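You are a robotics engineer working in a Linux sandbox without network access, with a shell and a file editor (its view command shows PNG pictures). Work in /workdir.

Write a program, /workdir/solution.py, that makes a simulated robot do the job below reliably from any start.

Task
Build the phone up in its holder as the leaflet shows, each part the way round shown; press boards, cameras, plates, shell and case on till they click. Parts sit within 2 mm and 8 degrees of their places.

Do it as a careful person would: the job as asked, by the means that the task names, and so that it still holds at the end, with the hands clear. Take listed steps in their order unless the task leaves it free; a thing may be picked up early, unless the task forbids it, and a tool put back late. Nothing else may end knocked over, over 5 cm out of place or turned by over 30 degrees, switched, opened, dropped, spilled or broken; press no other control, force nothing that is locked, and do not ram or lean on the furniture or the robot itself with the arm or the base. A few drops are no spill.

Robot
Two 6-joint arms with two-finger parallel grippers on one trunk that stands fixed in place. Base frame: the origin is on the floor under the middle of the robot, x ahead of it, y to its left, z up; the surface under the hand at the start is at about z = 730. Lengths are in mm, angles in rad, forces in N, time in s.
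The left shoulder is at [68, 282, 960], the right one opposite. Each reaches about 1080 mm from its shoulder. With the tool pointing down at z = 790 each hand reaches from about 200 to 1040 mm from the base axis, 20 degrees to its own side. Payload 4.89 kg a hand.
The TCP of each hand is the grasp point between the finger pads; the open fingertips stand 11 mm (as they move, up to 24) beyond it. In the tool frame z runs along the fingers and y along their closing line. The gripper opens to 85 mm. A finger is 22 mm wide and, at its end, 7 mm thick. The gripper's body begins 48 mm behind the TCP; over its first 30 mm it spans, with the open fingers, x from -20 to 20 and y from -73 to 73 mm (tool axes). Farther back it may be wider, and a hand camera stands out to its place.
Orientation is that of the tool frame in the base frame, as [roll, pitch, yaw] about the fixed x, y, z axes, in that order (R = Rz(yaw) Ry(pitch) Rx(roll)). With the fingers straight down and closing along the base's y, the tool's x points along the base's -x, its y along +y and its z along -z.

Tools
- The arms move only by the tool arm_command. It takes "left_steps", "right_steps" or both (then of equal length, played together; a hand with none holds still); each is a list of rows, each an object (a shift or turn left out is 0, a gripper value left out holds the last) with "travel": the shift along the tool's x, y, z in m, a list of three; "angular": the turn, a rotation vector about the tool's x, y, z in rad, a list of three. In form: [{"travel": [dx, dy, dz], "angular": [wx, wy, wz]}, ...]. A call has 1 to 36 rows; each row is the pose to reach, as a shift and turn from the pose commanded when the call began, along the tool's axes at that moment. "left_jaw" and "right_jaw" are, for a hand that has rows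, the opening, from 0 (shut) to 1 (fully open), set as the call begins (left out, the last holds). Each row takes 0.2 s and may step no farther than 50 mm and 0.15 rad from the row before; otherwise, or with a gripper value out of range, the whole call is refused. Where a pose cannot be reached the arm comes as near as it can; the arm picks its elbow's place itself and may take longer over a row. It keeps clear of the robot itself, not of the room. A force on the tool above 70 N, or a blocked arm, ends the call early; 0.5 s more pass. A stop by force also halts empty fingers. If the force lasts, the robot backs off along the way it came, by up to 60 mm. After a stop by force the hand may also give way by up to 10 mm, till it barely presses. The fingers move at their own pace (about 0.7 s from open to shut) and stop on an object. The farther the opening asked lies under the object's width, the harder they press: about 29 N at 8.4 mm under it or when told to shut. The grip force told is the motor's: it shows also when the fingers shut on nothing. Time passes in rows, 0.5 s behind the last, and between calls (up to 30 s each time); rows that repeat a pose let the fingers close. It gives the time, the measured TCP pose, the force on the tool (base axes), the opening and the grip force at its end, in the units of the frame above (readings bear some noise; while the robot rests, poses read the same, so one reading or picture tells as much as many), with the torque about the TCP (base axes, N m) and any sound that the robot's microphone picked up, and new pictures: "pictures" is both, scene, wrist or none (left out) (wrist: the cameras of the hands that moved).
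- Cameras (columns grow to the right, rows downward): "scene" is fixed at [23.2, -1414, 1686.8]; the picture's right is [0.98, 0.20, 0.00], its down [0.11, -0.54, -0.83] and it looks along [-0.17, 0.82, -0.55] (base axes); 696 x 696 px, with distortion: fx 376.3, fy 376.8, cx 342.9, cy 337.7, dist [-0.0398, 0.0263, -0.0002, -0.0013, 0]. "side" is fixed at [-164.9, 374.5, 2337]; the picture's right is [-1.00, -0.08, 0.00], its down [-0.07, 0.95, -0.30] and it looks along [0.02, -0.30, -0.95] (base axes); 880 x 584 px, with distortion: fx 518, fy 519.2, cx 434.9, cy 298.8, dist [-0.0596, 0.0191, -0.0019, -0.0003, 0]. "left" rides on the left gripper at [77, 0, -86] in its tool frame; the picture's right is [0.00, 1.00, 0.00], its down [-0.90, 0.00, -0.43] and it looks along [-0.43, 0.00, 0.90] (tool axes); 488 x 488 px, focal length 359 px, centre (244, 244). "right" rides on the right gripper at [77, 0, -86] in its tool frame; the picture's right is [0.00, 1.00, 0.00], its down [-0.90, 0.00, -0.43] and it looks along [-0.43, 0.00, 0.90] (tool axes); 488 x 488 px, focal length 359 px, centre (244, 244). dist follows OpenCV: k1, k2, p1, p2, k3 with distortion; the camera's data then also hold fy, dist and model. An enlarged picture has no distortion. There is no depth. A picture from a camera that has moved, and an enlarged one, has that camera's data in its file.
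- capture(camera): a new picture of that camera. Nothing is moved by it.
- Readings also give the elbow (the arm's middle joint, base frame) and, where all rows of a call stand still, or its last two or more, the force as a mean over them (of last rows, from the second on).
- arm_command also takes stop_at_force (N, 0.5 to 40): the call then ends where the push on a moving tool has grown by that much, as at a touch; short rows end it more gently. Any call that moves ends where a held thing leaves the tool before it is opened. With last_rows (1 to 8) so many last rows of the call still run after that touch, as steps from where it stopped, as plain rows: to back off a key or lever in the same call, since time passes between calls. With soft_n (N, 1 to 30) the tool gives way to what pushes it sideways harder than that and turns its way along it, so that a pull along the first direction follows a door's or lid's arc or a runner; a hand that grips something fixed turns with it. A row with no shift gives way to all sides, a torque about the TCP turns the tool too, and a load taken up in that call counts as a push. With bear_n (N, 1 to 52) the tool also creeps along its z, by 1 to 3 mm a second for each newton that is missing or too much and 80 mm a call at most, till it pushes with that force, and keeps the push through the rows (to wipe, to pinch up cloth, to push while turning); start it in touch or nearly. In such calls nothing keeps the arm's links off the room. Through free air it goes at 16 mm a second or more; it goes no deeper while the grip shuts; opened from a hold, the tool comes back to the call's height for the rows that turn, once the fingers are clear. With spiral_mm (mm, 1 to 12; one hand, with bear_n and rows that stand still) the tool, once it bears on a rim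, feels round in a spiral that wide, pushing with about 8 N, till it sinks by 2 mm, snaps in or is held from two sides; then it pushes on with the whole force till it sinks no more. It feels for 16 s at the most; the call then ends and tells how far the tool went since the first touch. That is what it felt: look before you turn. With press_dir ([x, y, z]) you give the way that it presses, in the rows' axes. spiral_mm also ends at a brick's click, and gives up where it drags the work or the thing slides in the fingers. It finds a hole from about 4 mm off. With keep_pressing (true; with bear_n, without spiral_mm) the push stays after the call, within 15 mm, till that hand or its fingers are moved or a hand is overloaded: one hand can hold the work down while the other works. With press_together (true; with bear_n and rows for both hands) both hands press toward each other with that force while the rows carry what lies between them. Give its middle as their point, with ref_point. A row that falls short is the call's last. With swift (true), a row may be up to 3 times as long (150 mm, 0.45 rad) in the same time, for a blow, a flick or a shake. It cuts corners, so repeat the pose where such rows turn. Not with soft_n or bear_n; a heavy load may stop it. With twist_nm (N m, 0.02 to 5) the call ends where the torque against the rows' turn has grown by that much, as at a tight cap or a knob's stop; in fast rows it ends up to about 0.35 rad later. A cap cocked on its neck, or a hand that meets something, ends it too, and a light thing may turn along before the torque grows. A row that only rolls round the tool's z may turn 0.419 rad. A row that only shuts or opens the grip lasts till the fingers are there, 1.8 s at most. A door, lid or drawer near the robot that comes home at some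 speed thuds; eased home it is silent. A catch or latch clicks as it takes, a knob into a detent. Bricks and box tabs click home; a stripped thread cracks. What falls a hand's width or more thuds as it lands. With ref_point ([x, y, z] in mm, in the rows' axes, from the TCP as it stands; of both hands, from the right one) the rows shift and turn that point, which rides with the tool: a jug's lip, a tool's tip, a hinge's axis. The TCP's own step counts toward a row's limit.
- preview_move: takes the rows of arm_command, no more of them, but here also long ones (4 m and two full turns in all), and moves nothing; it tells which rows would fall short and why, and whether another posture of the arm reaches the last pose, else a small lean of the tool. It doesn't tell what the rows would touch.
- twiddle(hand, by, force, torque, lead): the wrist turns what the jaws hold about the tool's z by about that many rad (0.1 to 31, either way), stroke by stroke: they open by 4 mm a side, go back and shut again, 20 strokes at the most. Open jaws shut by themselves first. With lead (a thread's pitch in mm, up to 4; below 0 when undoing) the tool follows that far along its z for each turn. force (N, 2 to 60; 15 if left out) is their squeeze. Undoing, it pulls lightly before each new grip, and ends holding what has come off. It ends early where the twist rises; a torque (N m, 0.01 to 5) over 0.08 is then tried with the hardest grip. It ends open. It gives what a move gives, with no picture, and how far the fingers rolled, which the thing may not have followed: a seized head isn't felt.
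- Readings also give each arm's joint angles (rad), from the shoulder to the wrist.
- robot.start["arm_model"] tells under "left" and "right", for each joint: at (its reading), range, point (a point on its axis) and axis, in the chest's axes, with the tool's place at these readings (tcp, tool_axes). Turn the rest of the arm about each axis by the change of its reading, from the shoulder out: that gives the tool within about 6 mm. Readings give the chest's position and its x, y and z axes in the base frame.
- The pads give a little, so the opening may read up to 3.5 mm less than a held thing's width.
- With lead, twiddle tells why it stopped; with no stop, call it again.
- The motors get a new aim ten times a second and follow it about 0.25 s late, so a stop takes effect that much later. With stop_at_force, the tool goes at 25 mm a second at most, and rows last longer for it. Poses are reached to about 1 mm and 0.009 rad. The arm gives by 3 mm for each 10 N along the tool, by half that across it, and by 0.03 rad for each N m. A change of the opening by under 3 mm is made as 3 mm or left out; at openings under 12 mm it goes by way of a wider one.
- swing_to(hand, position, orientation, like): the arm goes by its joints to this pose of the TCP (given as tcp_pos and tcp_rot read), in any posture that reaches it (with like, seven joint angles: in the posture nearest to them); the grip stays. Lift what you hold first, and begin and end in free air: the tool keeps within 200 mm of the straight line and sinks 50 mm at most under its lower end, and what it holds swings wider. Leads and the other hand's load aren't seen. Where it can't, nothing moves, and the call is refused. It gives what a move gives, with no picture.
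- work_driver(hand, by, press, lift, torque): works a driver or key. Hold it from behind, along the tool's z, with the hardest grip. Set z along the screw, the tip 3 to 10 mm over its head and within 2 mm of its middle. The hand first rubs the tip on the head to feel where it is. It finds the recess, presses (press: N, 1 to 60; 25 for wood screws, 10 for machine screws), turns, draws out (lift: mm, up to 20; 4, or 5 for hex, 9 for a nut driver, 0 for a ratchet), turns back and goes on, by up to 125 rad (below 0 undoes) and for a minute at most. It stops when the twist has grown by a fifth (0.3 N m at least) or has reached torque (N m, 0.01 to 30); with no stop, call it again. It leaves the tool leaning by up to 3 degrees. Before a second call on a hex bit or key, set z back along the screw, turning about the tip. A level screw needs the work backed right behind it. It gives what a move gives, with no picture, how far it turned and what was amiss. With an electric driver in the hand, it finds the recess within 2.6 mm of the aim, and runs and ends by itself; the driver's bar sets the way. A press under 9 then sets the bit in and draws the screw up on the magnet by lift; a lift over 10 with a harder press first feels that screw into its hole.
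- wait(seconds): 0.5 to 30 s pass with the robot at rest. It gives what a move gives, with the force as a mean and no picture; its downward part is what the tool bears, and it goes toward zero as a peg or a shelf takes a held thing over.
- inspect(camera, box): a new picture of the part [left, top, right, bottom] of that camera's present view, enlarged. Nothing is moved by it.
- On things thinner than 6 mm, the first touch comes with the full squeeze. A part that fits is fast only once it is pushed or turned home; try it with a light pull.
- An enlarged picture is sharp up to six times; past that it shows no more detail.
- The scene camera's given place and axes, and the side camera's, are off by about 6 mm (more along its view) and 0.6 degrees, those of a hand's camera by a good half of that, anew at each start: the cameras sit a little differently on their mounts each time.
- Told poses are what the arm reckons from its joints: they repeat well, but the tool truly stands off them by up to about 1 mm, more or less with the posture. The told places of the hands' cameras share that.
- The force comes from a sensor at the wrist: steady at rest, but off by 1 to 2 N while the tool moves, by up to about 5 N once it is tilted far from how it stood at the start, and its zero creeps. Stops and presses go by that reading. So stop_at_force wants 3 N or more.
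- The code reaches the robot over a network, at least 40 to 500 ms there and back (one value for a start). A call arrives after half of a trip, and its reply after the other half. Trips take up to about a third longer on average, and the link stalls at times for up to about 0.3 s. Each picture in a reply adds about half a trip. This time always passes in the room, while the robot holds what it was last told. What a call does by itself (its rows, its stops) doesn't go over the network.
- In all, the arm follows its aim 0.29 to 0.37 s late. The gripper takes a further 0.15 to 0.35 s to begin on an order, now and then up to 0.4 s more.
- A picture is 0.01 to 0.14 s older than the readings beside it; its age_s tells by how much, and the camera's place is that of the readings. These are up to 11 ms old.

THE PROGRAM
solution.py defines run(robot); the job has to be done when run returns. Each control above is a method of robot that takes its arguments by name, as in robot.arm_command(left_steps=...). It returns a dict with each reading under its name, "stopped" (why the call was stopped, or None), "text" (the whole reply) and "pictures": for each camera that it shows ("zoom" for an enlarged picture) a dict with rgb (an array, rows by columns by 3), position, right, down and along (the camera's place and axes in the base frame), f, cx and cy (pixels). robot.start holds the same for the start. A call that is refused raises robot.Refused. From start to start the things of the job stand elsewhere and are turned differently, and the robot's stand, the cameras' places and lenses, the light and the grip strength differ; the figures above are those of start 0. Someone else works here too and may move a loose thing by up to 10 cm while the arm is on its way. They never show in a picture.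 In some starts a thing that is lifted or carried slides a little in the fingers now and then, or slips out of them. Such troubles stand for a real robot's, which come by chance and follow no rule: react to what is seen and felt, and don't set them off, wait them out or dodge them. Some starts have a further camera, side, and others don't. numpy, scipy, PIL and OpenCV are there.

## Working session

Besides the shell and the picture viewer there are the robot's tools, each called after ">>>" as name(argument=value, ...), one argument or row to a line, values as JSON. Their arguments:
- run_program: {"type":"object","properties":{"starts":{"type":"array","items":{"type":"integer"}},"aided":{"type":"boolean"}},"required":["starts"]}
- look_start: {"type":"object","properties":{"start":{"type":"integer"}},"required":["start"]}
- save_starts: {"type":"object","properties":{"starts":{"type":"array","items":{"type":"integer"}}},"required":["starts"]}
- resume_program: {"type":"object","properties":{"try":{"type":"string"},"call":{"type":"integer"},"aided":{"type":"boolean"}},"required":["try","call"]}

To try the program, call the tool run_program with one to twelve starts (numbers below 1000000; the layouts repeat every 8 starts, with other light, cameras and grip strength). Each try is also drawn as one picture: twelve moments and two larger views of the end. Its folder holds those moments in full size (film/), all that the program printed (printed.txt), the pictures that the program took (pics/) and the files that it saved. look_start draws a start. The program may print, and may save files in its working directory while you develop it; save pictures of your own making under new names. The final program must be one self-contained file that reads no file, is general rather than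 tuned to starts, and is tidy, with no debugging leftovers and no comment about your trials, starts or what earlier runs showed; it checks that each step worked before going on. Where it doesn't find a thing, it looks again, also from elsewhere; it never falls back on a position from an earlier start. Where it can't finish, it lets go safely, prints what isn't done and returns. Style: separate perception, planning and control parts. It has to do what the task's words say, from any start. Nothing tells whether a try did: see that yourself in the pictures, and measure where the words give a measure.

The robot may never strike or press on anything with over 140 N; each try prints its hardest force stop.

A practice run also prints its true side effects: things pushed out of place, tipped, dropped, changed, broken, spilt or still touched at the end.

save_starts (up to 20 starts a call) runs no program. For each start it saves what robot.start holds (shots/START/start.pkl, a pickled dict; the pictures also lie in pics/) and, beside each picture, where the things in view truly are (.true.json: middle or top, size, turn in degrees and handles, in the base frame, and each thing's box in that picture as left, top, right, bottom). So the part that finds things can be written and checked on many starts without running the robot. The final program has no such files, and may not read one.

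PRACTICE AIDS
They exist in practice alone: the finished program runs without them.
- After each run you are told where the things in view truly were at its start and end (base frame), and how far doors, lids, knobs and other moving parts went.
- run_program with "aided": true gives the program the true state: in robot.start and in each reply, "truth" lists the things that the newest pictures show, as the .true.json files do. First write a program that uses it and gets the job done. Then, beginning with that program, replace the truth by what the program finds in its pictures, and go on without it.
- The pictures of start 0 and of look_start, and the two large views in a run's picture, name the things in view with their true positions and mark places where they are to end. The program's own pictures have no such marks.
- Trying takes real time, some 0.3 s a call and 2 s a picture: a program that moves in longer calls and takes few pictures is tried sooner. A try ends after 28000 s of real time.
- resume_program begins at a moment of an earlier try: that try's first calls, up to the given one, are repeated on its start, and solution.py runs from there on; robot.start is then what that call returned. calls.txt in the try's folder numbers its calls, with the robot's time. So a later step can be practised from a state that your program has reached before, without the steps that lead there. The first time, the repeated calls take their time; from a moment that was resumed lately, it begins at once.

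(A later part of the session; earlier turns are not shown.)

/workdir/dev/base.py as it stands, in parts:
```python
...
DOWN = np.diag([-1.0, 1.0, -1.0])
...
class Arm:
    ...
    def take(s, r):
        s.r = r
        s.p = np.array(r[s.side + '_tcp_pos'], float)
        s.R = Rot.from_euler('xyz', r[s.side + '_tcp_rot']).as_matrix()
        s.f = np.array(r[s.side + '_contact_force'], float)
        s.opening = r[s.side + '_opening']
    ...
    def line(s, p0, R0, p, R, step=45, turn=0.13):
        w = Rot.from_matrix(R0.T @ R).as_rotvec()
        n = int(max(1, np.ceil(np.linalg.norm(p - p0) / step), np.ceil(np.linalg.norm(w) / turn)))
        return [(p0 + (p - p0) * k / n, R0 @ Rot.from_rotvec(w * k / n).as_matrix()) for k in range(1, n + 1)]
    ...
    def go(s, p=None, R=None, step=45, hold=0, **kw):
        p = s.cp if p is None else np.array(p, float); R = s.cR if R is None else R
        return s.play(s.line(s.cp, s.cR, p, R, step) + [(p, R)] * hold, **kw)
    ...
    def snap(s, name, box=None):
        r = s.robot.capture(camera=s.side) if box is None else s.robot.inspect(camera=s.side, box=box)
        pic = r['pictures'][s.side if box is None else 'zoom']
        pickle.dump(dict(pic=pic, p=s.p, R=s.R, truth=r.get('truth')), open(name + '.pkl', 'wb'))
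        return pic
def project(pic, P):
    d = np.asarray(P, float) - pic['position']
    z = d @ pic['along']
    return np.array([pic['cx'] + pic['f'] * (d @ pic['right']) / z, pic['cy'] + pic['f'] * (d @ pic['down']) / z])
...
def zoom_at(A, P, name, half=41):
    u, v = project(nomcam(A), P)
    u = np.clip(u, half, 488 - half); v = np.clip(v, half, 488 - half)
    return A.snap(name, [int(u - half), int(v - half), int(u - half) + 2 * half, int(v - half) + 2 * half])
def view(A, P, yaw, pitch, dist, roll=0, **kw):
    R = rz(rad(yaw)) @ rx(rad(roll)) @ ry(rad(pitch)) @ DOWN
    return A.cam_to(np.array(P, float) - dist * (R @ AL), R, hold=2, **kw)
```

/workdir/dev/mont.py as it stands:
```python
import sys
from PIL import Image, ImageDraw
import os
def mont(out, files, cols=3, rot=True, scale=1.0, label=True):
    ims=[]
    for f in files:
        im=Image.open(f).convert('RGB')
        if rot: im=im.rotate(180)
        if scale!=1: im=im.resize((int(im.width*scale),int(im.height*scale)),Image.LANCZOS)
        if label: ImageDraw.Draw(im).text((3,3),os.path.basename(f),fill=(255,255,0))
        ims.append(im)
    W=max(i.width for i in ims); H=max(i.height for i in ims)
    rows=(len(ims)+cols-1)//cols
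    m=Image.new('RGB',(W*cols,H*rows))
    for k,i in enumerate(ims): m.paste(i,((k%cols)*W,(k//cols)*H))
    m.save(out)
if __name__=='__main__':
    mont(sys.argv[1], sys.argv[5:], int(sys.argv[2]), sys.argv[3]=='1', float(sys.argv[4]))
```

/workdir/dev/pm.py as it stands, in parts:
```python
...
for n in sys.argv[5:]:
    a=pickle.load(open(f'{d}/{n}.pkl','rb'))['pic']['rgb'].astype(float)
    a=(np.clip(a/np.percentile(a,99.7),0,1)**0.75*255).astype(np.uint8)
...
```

View /workdir/pics/a.png

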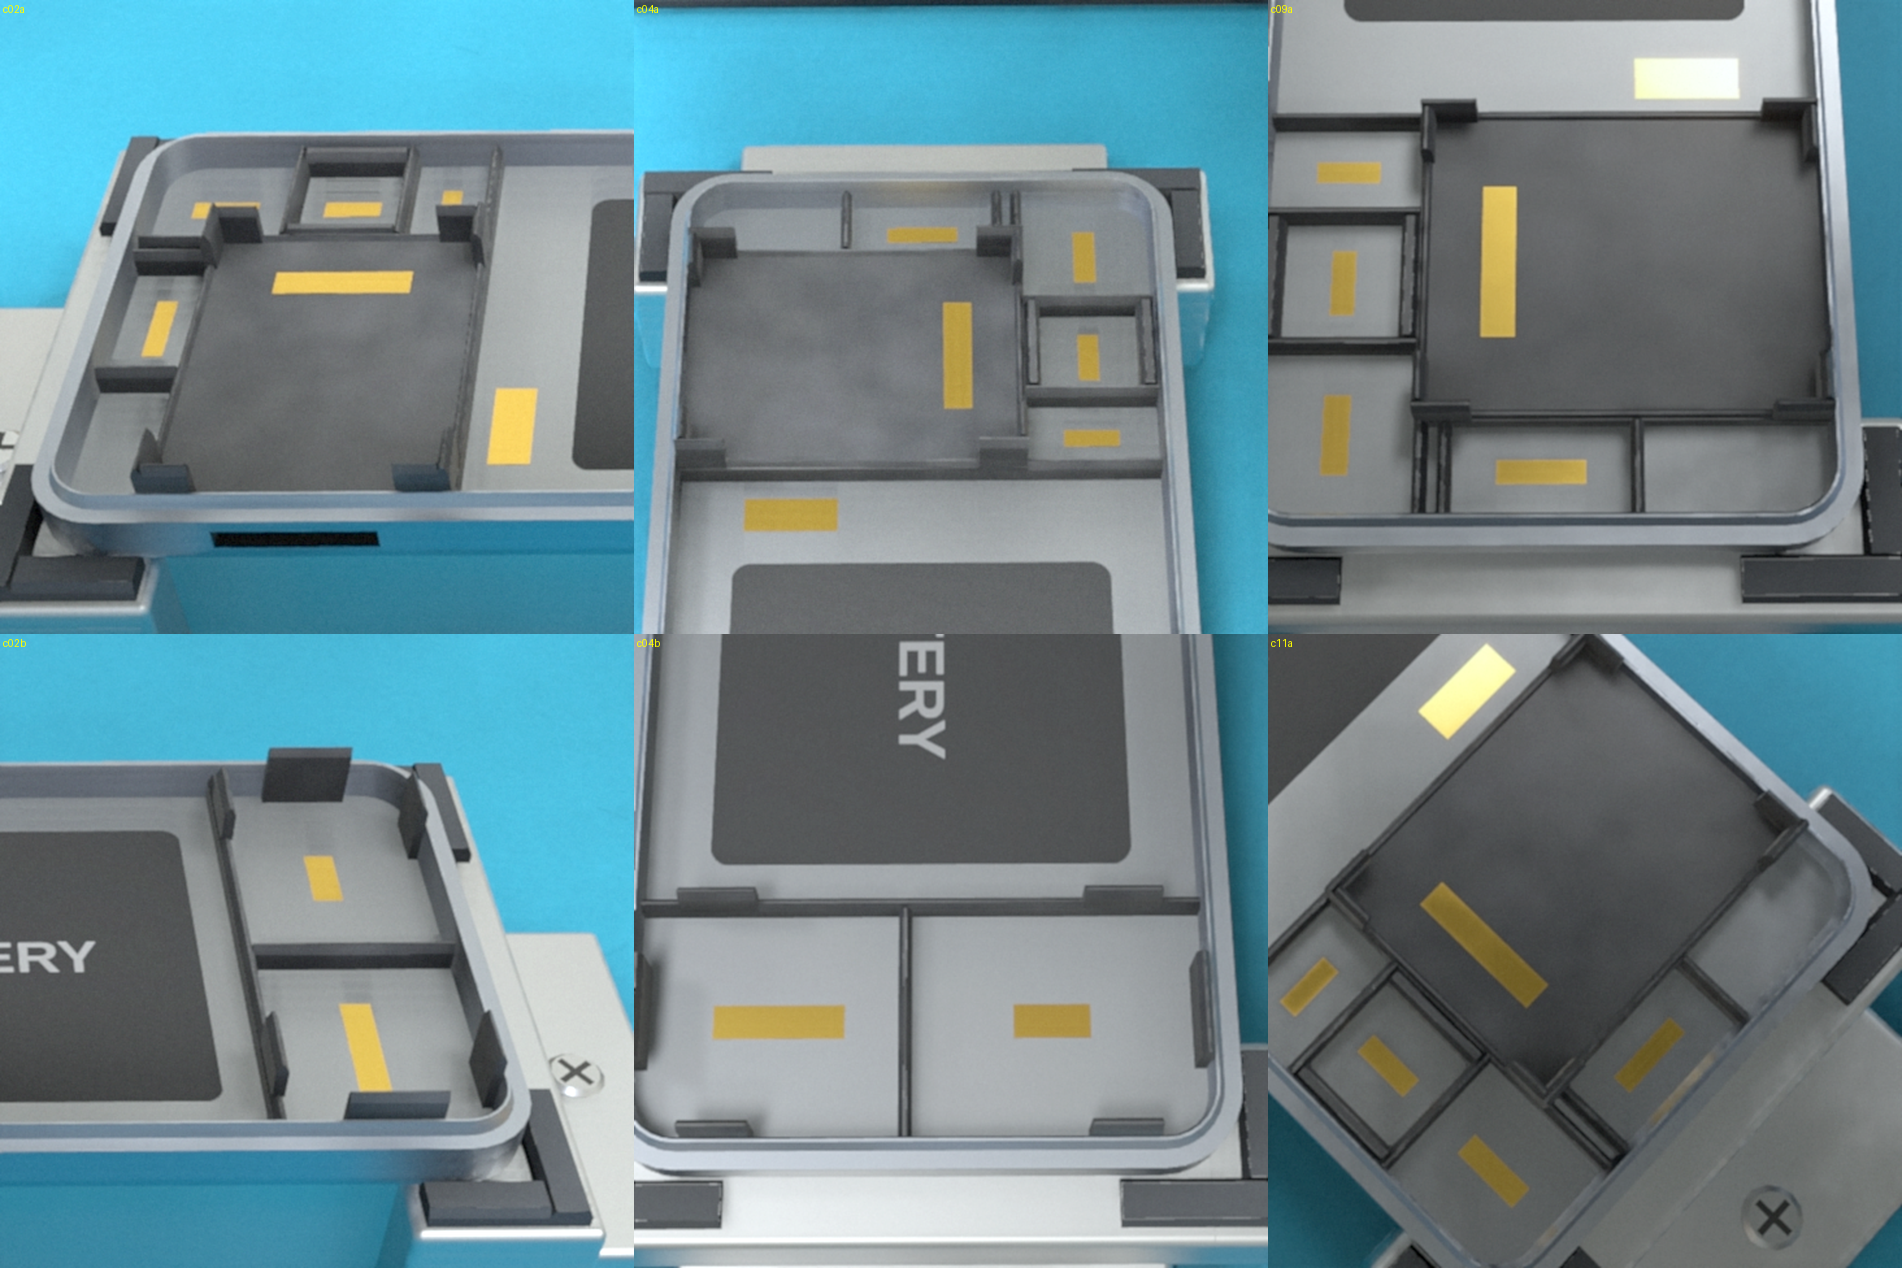

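View /workdir/pics/b.png

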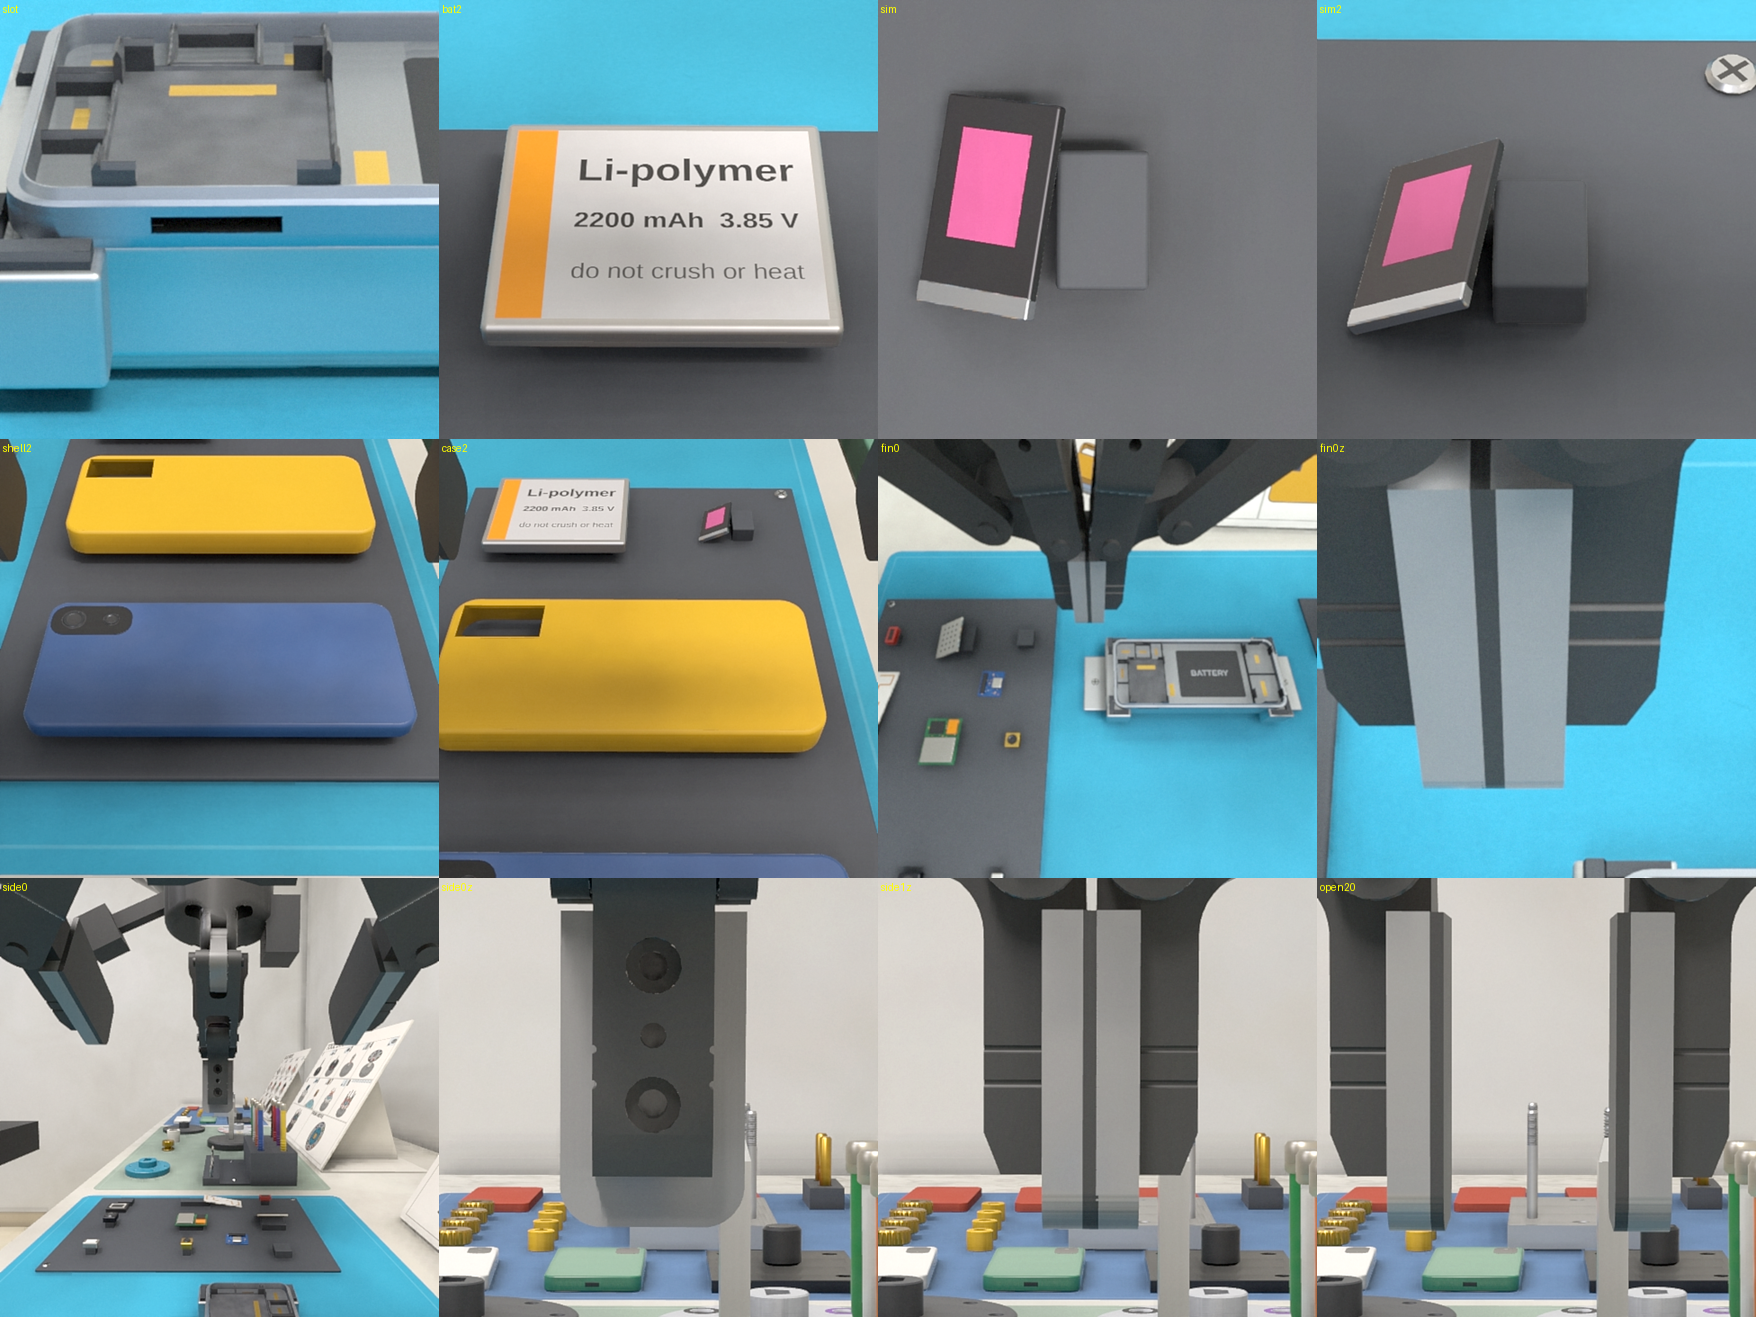

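```bash
cd /workdir; cat > dev/vis.py <<'EOF'
import numpy as np, cv2, pickle
from scipy.spatial.transform import Rotation as Rot
from scipy.optimize import least_squares
def pose(p=(0,0,0), R=None):
    T=np.eye(4); T[:3,3]=p
    if R is not None: T[:3,:3]=R
    return T
def twist(x): return pose(x[:3], Rot.from_rotvec(x[3:6]).as_matrix())
def apply(T,P): return np.asarray(P,float)@T[:3,:3].T+T[:3,3]
inv=np.linalg.inv
def campose(pic):
    R=np.array([pic['right'],pic['down'],pic['along']],float).T
    U,_,V=np.linalg.svd(R)
    return pose(pic['position'],U@V)
class View:
    def __init__(s,pic):
        s.img=pic['rgb'].astype(np.float32); s.told=campose(pic); s.T=s.told.copy()
        s.f0=s.f=float(pic['f']); s.c=np.array([pic['cx'],pic['cy']],float)-0.5
    def proj(s,P,T=None,f=None):
        Q=apply(inv(s.T if T is None else T),P)
        return Q[...,:2]/Q[...,2:]*(f or s.f)+s.c
    def back(s,uv,z):
        uv=np.atleast_2d(np.asarray(uv,float))
        d=np.c_[(uv-s.c)/s.f,np.ones(len(uv))]@s.T[:3,:3].T
        return s.T[:3,3]+d*((z-s.T[2,3])/d[:,2])[:,None]
    def sample(s,uv):
        uv=uv.astype(np.float32); sh=uv.shape[:-1]
        uv=uv.reshape(sh[0],-1,2)
        return cv2.remap(s.img,uv[...,0],uv[...,1],cv2.INTER_LINEAR,borderMode=cv2.BORDER_REPLICATE).reshape(*sh,3)
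    def ortho(s,x0,x1,y0,y1,z,res):
        xs=np.arange(x1,x0,-res); ys=np.arange(y1,y0,-res)
        X,Y=np.meshgrid(xs,ys,indexing='ij')
        return s.sample(s.proj(np.stack([X,Y,np.full_like(X,z)],-1)))
def load(d,n): 
    r=pickle.load(open(f'{d}/{n}.pkl','rb')); v=View(r['pic']); v.name=n; v.tool=pose(r['p'],r['R']); return v
def edges(v,P,D,reach,w=None):
    uv=v.proj(P); t=v.proj(P+0.1*D)-uv; t/=np.linalg.norm(t,axis=1)[:,None]
    n=np.c_[-t[:,1],t[:,0]]
    k=np.arange(-reach-3,reach+3.01,0.5)
    pts=uv[:,None,None]+k[None,:,None,None]*n[:,None,None]+np.array([-1.5,-.5,.5,1.5])[None,None,:,None]*t[:,None,None]
    pr=v.sample(pts).mean(2)
    from scipy.ndimage import gaussian_filter1d
    g=gaussian_filter1d(pr,2,axis=1,order=1)*2
    g=np.linalg.norm(g,axis=2) if w is None else np.abs(g@np.array(w))
    g=g[:,5:-5]; k=k[5:-5]
    i=np.clip(g[:,1:-1].argmax(1)+1,1,len(k)-2); a=np.arange(len(i))
    l,m,r=g[a,i-1],g[a,i],g[a,i+1]
    off=k[i]+0.25*np.clip((l-r)/np.minimum(l-2*m+r,-1e-6),-2,2)
    ok=(m>=l)&(m>=r)&(uv.min(1)>reach)&(uv.max(1)<487-reach)
    return uv+off[:,None]*n,n,m*ok
def rect(cx,cy,z,sx,sy,n=6,trim=0.15):
    u=np.linspace(-1+2*trim,1-2*trim,n); P=[];D=[]
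    for s in (-1,1):
        P+= [[cx+s*sx/2,cy+a*sy/2,z] for a in u]; D+=[[0,1,0]]*n
        P+= [[cx+a*sx/2,cy+s*sy/2,z] for a in u]; D+=[[1,0,0]]*n
    return np.array(P,float),np.array(D,float)
EOF
cat > dev/b0.py <<'EOF'
from vis import *
v=load('../runs/004_start3','c00')
im=v.img; g=(im[...,0]-im[...,2])/(im.sum(2)+1)
n,lab,st,ce=cv2.connectedComponentsWithStats((g>0.12).astype(np.uint8))
for i in range(1,n):
    if st[i,4]>30:
        ys,xs=np.nonzero(lab==i); P=v.back(np.c_[xs,ys],752)
        print((P.min(0)+P.max(0))/2, P.max(0)-P.min(0))
n,lab,st,ce=cv2.connectedComponentsWithStats((im.sum(2)<300).astype(np.uint8))
for i in range(1,n):
    if st[i,4]>5000:
        ys,xs=np.nonzero(lab==i); P=v.back(np.c_[xs,ys],752)
        print('dark',(P.min(0)+P.max(0))/2, P.max(0)-P.min(0))
AL=v.tool[:3,:3].T@v.told[:3,2]; print(inv(v.tool)@v.told)
import glob,os
M=[inv(w.tool)@w.told for w in [load('../runs/004_start3',os.path.basename(f)[:-4]) for f in glob.glob('../runs/004_start3/c??*.pkl') if 'case' not in f]]
print(np.mean(M,0).round(5), np.std(M,0).round(5))
EOF
cd dev; python3 b0.py
```

```text
[567.78927446  23.52416931 752.        ] [9.7744822  3.69574701 0.        ]
[581.55415183  60.65927852 752.        ] [7.65092118 1.53924685 0.        ]
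[585.74010139  42.89701201 752.        ] [ 3.38763234 14.38896478  0.        ]
[593.76528538 -46.56904817 752.        ] [6.73896708 3.07523569 0.        ]
[599.95199517  33.06581253 752.        ] [5.51950608 1.54428956 0.        ]
[600.00039223  43.63190818 752.        ] [1.86017706 5.5161277  0.        ]
[599.9124114   57.41857001 752.        ] [2.17130966 6.74255918 0.        ]
dark [545.74304736   4.40781808 752.        ] [ 13.75945384 120.83936924   0.        ]
dark [581.81829517   3.87958471 752.        ] [ 54.01510751 125.54005125   0.        ]
dark [608.07892762   5.72166444 752.        ] [ 95.43722367 137.74401265   0.        ]
dark [581.72145754  -7.08099281 752.        ] [39.54847688 49.42194704  0.        ]
[[-1.36460886e-03 -9.02437132e-01 -4.30819406e-01  7.56245161e+01]
 [ 9.99999064e-01 -1.27415237e-03 -4.98503941e-04  5.54827454e-01]
 [-9.90610997e-05 -4.30819683e-01  9.02438026e-01 -8.53812903e+01]
 [ 0.00000000e+00  0.00000000e+00  0.00000000e+00  1.00000000e+00]]
[[-6.800000e-04 -9.025200e-01 -4.306500e-01  7.638314e+01]
 [ 1.000000e+00 -6.900000e-04 -1.500000e-04  3.813600e-01]
 [-1.600000e-04 -4.306500e-01  9.025200e-01 -8.483094e+01]
 [ 0.000000e+00  0.000000e+00  0.000000e+00  1.000000e+00]] [[6.1000e-04 1.6000e-04 3.3000e-04 6.5130e-01]
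 [0.0000e+00 4.3000e-04 7.6000e-04 6.9743e-01]
 [6.2000e-04 3.3000e-04 1.6000e-04 2.7302e-01]
 [0.0000e+00 0.0000e+00 0.0000e+00 0.0000e+00]]
```

```bash
cd /workdir/dev; cat > b1.py <<'EOF'
from vis import *
import glob,os
np.set_printoptions(precision=3,suppress=True,linewidth=170)
D='../runs/004_start3'
names=sorted(os.path.basename(f)[:-4] for f in glob.glob(D+'/c[01]*.pkl'))+['slot']
V=[load(D,n) for n in names]
keys=sorted({v.name[:3] for v in V})
# cx, cy, z, sx, sy   (chassis frame, z absolute)
pads=np.array([[18.3,53.3,752,2.4,7.2],[18.3,39.7,752,2.2,6.2],[18.3,29,752,6.2,2],[0,56.6,752,8.2,2],[4,38.6,754.5,3.2,14.5],[-14,19.5,752,10,4],[12.4,-50.4,752,7,3],[-12.7,-50.4,752,12,3],[0,-11,752,40,50]],float)
O=np.array([580,0,0.])
def gold(v):
    im=v.img; g=(im[...,0]-im[...,2])/(im.sum(2)+1)
    n,lab,st,ce=cv2.connectedComponentsWithStats((g>0.08).astype(np.uint8))
    return ce[1:][st[1:,4]>15]
# initial mount from blob centres
obs=[]
for v in V:
    if len(v.name)>3: continue
    c=gold(v); pr=v.proj(pads[:8,:3]+O)
    best=max((( (np.linalg.norm((pr+(b-a))[:,None]-c[None],axis=2).min(1)<6).sum(),tuple(b-a)) for a in pr for b in c if np.linalg.norm(b-a)<40))
    d=np.linalg.norm((pr+best[1])[:,None]-c[None],axis=2)
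    for i in range(8):
        if d[i].min()<6: obs.append((v,i,c[d[i].argmin()]))
def r0(x): return np.concatenate([v.proj(pads[i,:3]+O+x[6:9],v.told@twist(x))-c for v,i,c in obs])
s=least_squares(r0,np.zeros(9),loss='soft_l1'); print(s.x, np.std(s.fun))
mount=s.x[:6]; O=O+s.x[6:9]
dv={k:np.zeros(6) for k in keys}; fs=1.0
for v in V: v.T=v.told@twist(mount)
for it,reach in enumerate([8,5,3,2]):
    E=[]
    for v in V:
        for i,p in enumerate(pads):
            P,Dd=rect(*p,n=4 if i<8 else 10)
            q,n,m=edges(v,P+O,Dd,int(reach*(1.6 if len(v.name)>3 else 1)),[1,0,-1] if i<8 else [.5,.5,.5])
            u=(P-p[:3])[:,:2]/p[3:5]
            ok=m>5
            E.append((v,i,u[ok],q[ok],n[ok]))
    def unpack(x): return x[:6],1+x[6]/100,x[7:52].reshape(9,5),dict(zip(keys,x[52:].reshape(-1,6)*[1,1,1,.01,.01,.01]))
    def res(x):
        m,fs,pd,dv=unpack(x); out=[]
        Ts={v.name:v.told@twist(m)@twist(dv[v.name[:3]]) for v in V}
        for v,i,u,q,n in E:
            P=np.c_[pd[i,:2]+u*pd[i,3:5],np.full(len(u),pd[i,2])]+O
            out.append(((v.proj(P,Ts[v.name],v.f0*fs)-q)*n).sum(1))
        out.append((np.array(list(dv.values()))/[1,1,1,.002,.002,.002]).ravel()*0.5)
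        return np.concatenate(out)
    x0=np.r_[mount,(fs-1)*100,pads.ravel(),(np.array([dv[k] for k in keys])/[1,1,1,.01,.01,.01]).ravel()]
    s=least_squares(res,x0,loss='cauchy',f_scale=0.4,x_scale='jac',max_nfev=12)
    mount,fs,pads,dv=unpack(s.x)
    for v in V: v.T=v.told@twist(mount)@twist(dv[v.name[:3]]); v.f=v.f0*fs
    print(reach,np.median(np.abs(s.fun)),mount[:3],np.degrees(mount[3:]),fs)
print(pads+np.r_[O,0,0]-[580,0,0,0,0])
for k in keys: print(k,dv[k][:3],dv[k][3:]*1000)
pickle.dump((V,pads,O),open('ba.pkl','wb'))
EOF
time python3 b1.py
```

```text
[-2.863 -1.113  0.738 -0.006 -0.    -0.001  1.629  0.949 -0.202] 0.7440181831463556
8 0.17602193585125148 [-2.864 -1.13   0.702] [-0.329 -0.023  0.004] 0.9997136610196938
5 0.1282259702111584 [-2.946 -1.235  0.733] [-0.372  0.005  0.172] 0.9978917291999716
3 0.12448493253889349 [-3.171 -1.638 -1.743] [-0.472  0.058  0.172] 0.999147663485296
2 0.12363539427623457 [-3.175 -1.64  -1.752] [-0.473  0.06   0.171] 0.9991691874033024
[[ 20.41   55.03  751.898   2.478   7.09 ]
 [ 20.417  41.094 751.887   2.276   6.087]
 [ 20.416  30.366 751.907   6.07    2.061]
 [  1.768  58.342 751.889   8.072   2.073]
 [  5.773  39.691 754.499   3.194  14.214]
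 [-12.26   20.838 751.847  10.063   4.057]
 [ 13.805 -50.06  751.926   7.065   3.044]
 [-11.252 -50.059 751.913  12.045   3.022]
 [  1.773 -10.25  751.987  39.935  50.003]]
c00 [-0.169  0.142 -0.14 ] [ 0.412  0.769 -0.754]
c01 [-0.058  0.288  0.06 ] [-0.14  -0.09   0.049]
c02 [-0.005  0.048  0.309] [0.322 0.26  0.246]
c03 [-0.114 -0.116  0.096] [-0.868  0.604  0.353]
c04 [ 0.053 -0.153  0.304] [-0.775 -0.777 -0.192]
c05 [-0.095 -0.116 -0.146] [-0.112  0.217  0.54 ]
c06 [ 0.057 -0.063 -0.086] [-0.066  0.132  0.238]
c07 [ 0.155 -0.046  0.029] [ 0.08  -0.459 -0.19 ]
c08 [0.155 0.213 0.022] [ 1.146 -0.285  0.108]
c09 [-0.167  0.143  0.155] [ 0.002  1.296 -0.518]
c10 [0.179 0.028 0.009] [-0.078 -0.14   0.23 ]
c11 [-0.239 -0.055 -0.011] [ 0.472 -0.441 -0.103]
c12 [-0.079 -0.277  0.036] [-0.151  0.147  0.369]
c13 [-0.084 -0.298 -0.274] [-0.304 -0.215  0.13 ]
slo [ 0.952  2.376 -1.65 ] [15.106 -4.527 -3.7  ]
real	0m26.488s
user	0m32.126s
sys	0m0.256s
```

```bash
cd /workdir/dev; sed -i "s/+\['slot'\]//" b1.py; python3 b1.py | head -14; cat > b2.py <<'EOF'
from vis import *
from scipy.ndimage import gaussian_filter1d
from PIL import Image, ImageDraw
import sys
V,pads,O=pickle.load(open('ba.pkl','rb'))
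C=np.array([O[0]+pads[8,0],float(sys.argv[1]),0]); print(C)
def section(axis,at,lo,hi,z0=749,z1=763,res=0.05):
    # edges running along `axis` (0:x, 1:y) within at=(a,b)
    s=np.arange(lo,hi,res); z=np.arange(z1,z0,-res); acc=0; cnt=0
    for v in V:
        if len(v.name)==3: continue
        Z,S,A=np.meshgrid(z,s,np.linspace(*at,5),indexing='ij')
        P=np.stack([A,S,Z] if axis==0 else [S,A,Z],-1)+C
        uv=v.proj(P)
        if uv.min()<0 and uv[len(z)//2,len(s)//2].min()<0 or uv[len(z)//2,len(s)//2].max()>488: continue
        im=np.log(v.sample(uv).mean((2,3))+10)
        g=np.abs(gaussian_filter1d(im,1.2,axis=1,order=1))
        g=np.clip(g/0.02,0,1)**0.7*((uv.min((2,3))>0)&(uv.max((2,3))<488))
        acc=acc+g; cnt+=1
    a=(np.clip(acc/np.percentile(acc,99.9),0,1)**2*255).astype(np.uint8)
    im=Image.fromarray(a).convert('RGB'); d=ImageDraw.Draw(im)
    for t in range(int(np.ceil(lo)),int(hi)+1):
        x=(t-lo)/res; d.line([x,im.height-6,x,im.height],fill='red')
        if t%2==0: d.text((x-6,im.height-18),str(t),fill='yellow')
        for zz in range(z0,z1+1): d.point([x,(z1-zz)/res],fill='red')
    for t in range(z0,z1+1): d.text((0,(z1-t)/res-5),str(t),fill='yellow')
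    d.text((40,2),f'along {"xy"[axis]} at {at}',fill='cyan')
    return im
ims=[section(0,(16,22),20,66),section(0,(8,10),20,66),section(0,(16,20),-66,-34),section(1,(-53,-48),-31,31),section(1,(38,42),-31,31),section(1,(56,59),-31,31)]
W=1860; m=Image.new('RGB',(W,285*5)); 
for i,xy in zip(ims,[(0,0),(930,0),(0,285),(0,570),(0,855),(0,1140)]): m.paste(i,xy)
m.save('../pics/a.png')
EOF
python3 b2.py 0.8
```

```text
[-2.863 -1.113  0.738 -0.006 -0.    -0.001  1.629  0.949 -0.202] 0.7440181831463556
8 0.16885538964347876 [-2.861 -1.129  0.705] [-0.329 -0.022 -0.005] 0.9997547667986394
5 0.12437366105188125 [-3.134 -1.494 -1.01 ] [-0.451  0.058  0.173] 0.9991120188348362
3 0.12452860512748778 [-3.215 -1.671 -1.966] [-0.472  0.066  0.174] 0.999500645615371
2 0.12415081695076732 [-3.214 -1.674 -1.964] [-0.473  0.066  0.174] 0.999453431204899
[[ 20.4    55.094 751.889   2.479   7.097]
 [ 20.407  41.146 751.874   2.278   6.092]
 [ 20.406  30.41  751.889   6.077   2.062]
 [  1.743  58.412 751.867   8.081   2.071]
 [  5.75   39.742 754.49    3.197  14.231]
 [-12.3    20.873 751.847  10.069   4.05 ]
 [ 13.786 -50.081 751.922   7.071   3.047]
 [-11.292 -50.081 751.911  12.055   3.024]
 [  1.745 -10.241 751.982  39.967  50.042]]
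[581.74527768   0.8          0.        ]
```

View /workdir/pics/a.png

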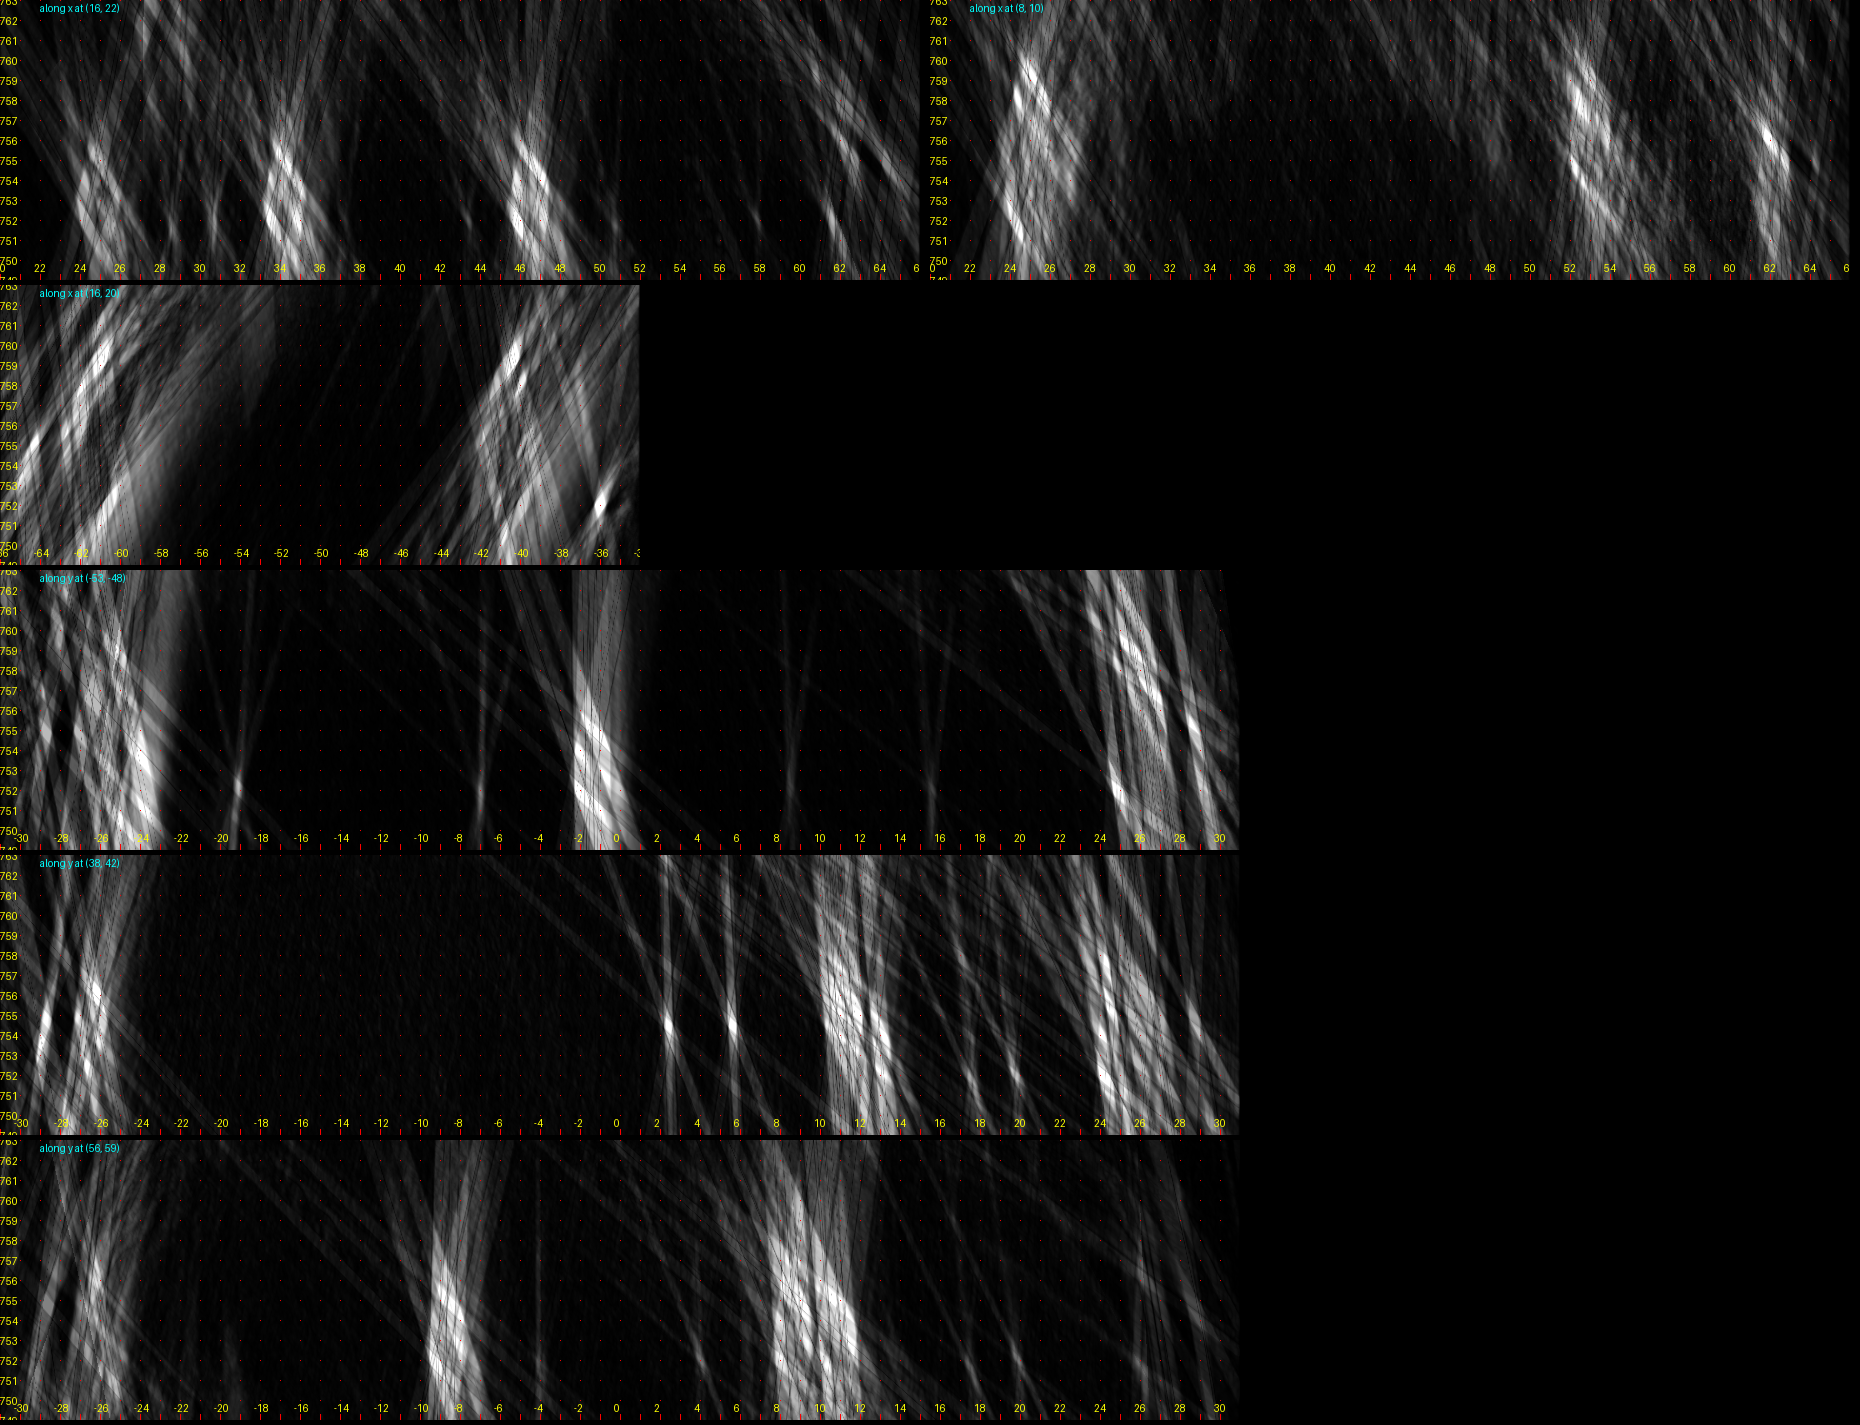

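```bash
cd /workdir; awk '{d=$2-p; p=$2; if (d>1.5) printf "%s:%.1f ", $1, d}' runs/004_start3/calls.txt
cat > dev/e4.py <<'EOF'
def run(robot):
    L, Rr = Arm(robot, 'left'), Arm(robot, 'right')
    truth = {t['name']: t for t in robot.start['truth']}
    C = [580, 0, 753]
    for A, tray, names in [(L, [532,197,738], ['vibration motor','large camera','loudspeaker','antenna plate','main board','small camera','charging board','board shield','earpiece']),
                           (Rr, [532,-200,740], ['rear shell','bumper case','lithium battery','sim carrier'])]:
        s = A.side[0]
        view(A, [580, 0, 753], 0, 25, 330); A.snap(s + 'wide')
        if s == 'l':
            print('settle', A.p, A.cp)
            for i in range(3): A.take(robot.wait(seconds=0.5)); print('settle', A.p)
        sg = -1 if s == 'l' else 1
        for k, (yaw, pitch, dist) in enumerate([(0,25,200),(0,-10,200),(sg*90,0,200),(-sg*60,0,200)]):
            view(A, C, yaw, pitch, dist); zoom_at(A, C, s + 'cal%d' % k, int(72 * 358.7 / dist))
        view(A, tray, 0, 25, 400); zoom_at(A, tray, s + 'tray', 125)
        truth.update({t['name']: t for t in pickle.load(open(s + 'tray.pkl', 'rb'))['truth']})
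        for k, (yaw, pitch) in enumerate([(0, 25), (0, -5), (sg*70, 0)]):
            for n in (names if k % 2 == 0 else names[::-1]):
                if n not in truth: print('no truth', n); continue
                t = truth[n]; h = max(41, int((np.hypot(*t['size'][:2]) / 2 + 6) * 358.7 / 200))
                view(A, t['centre'], yaw, pitch, 200); zoom_at(A, t['centre'], n.replace(' ', '_') + str(k), h)
        A.go([500, -sg * 280, 950], DOWN)
    pickle.dump(truth, open('truth.pkl', 'wb'))
EOF
cat dev/base.py dev/e4.py > solution.py
```

```text
1:2.9 5:2.0 7:1.8 11:2.6 15:2.6 19:2.0 21:4.0 23:2.6 25:2.6 29:2.6 33:2.0 35:2.6 39:3.8 41:2.6 43:2.2 45:2.1 46:2.4 48:2.4 50:2.4 52:2.4 54:2.3 56:2.4 58:2.4 60:2.4 62:1.6 63:2.1 66:4.2 69:3.8 72:2.4 74:2.4 76:2.4 78:2.4 80:2.4 
```

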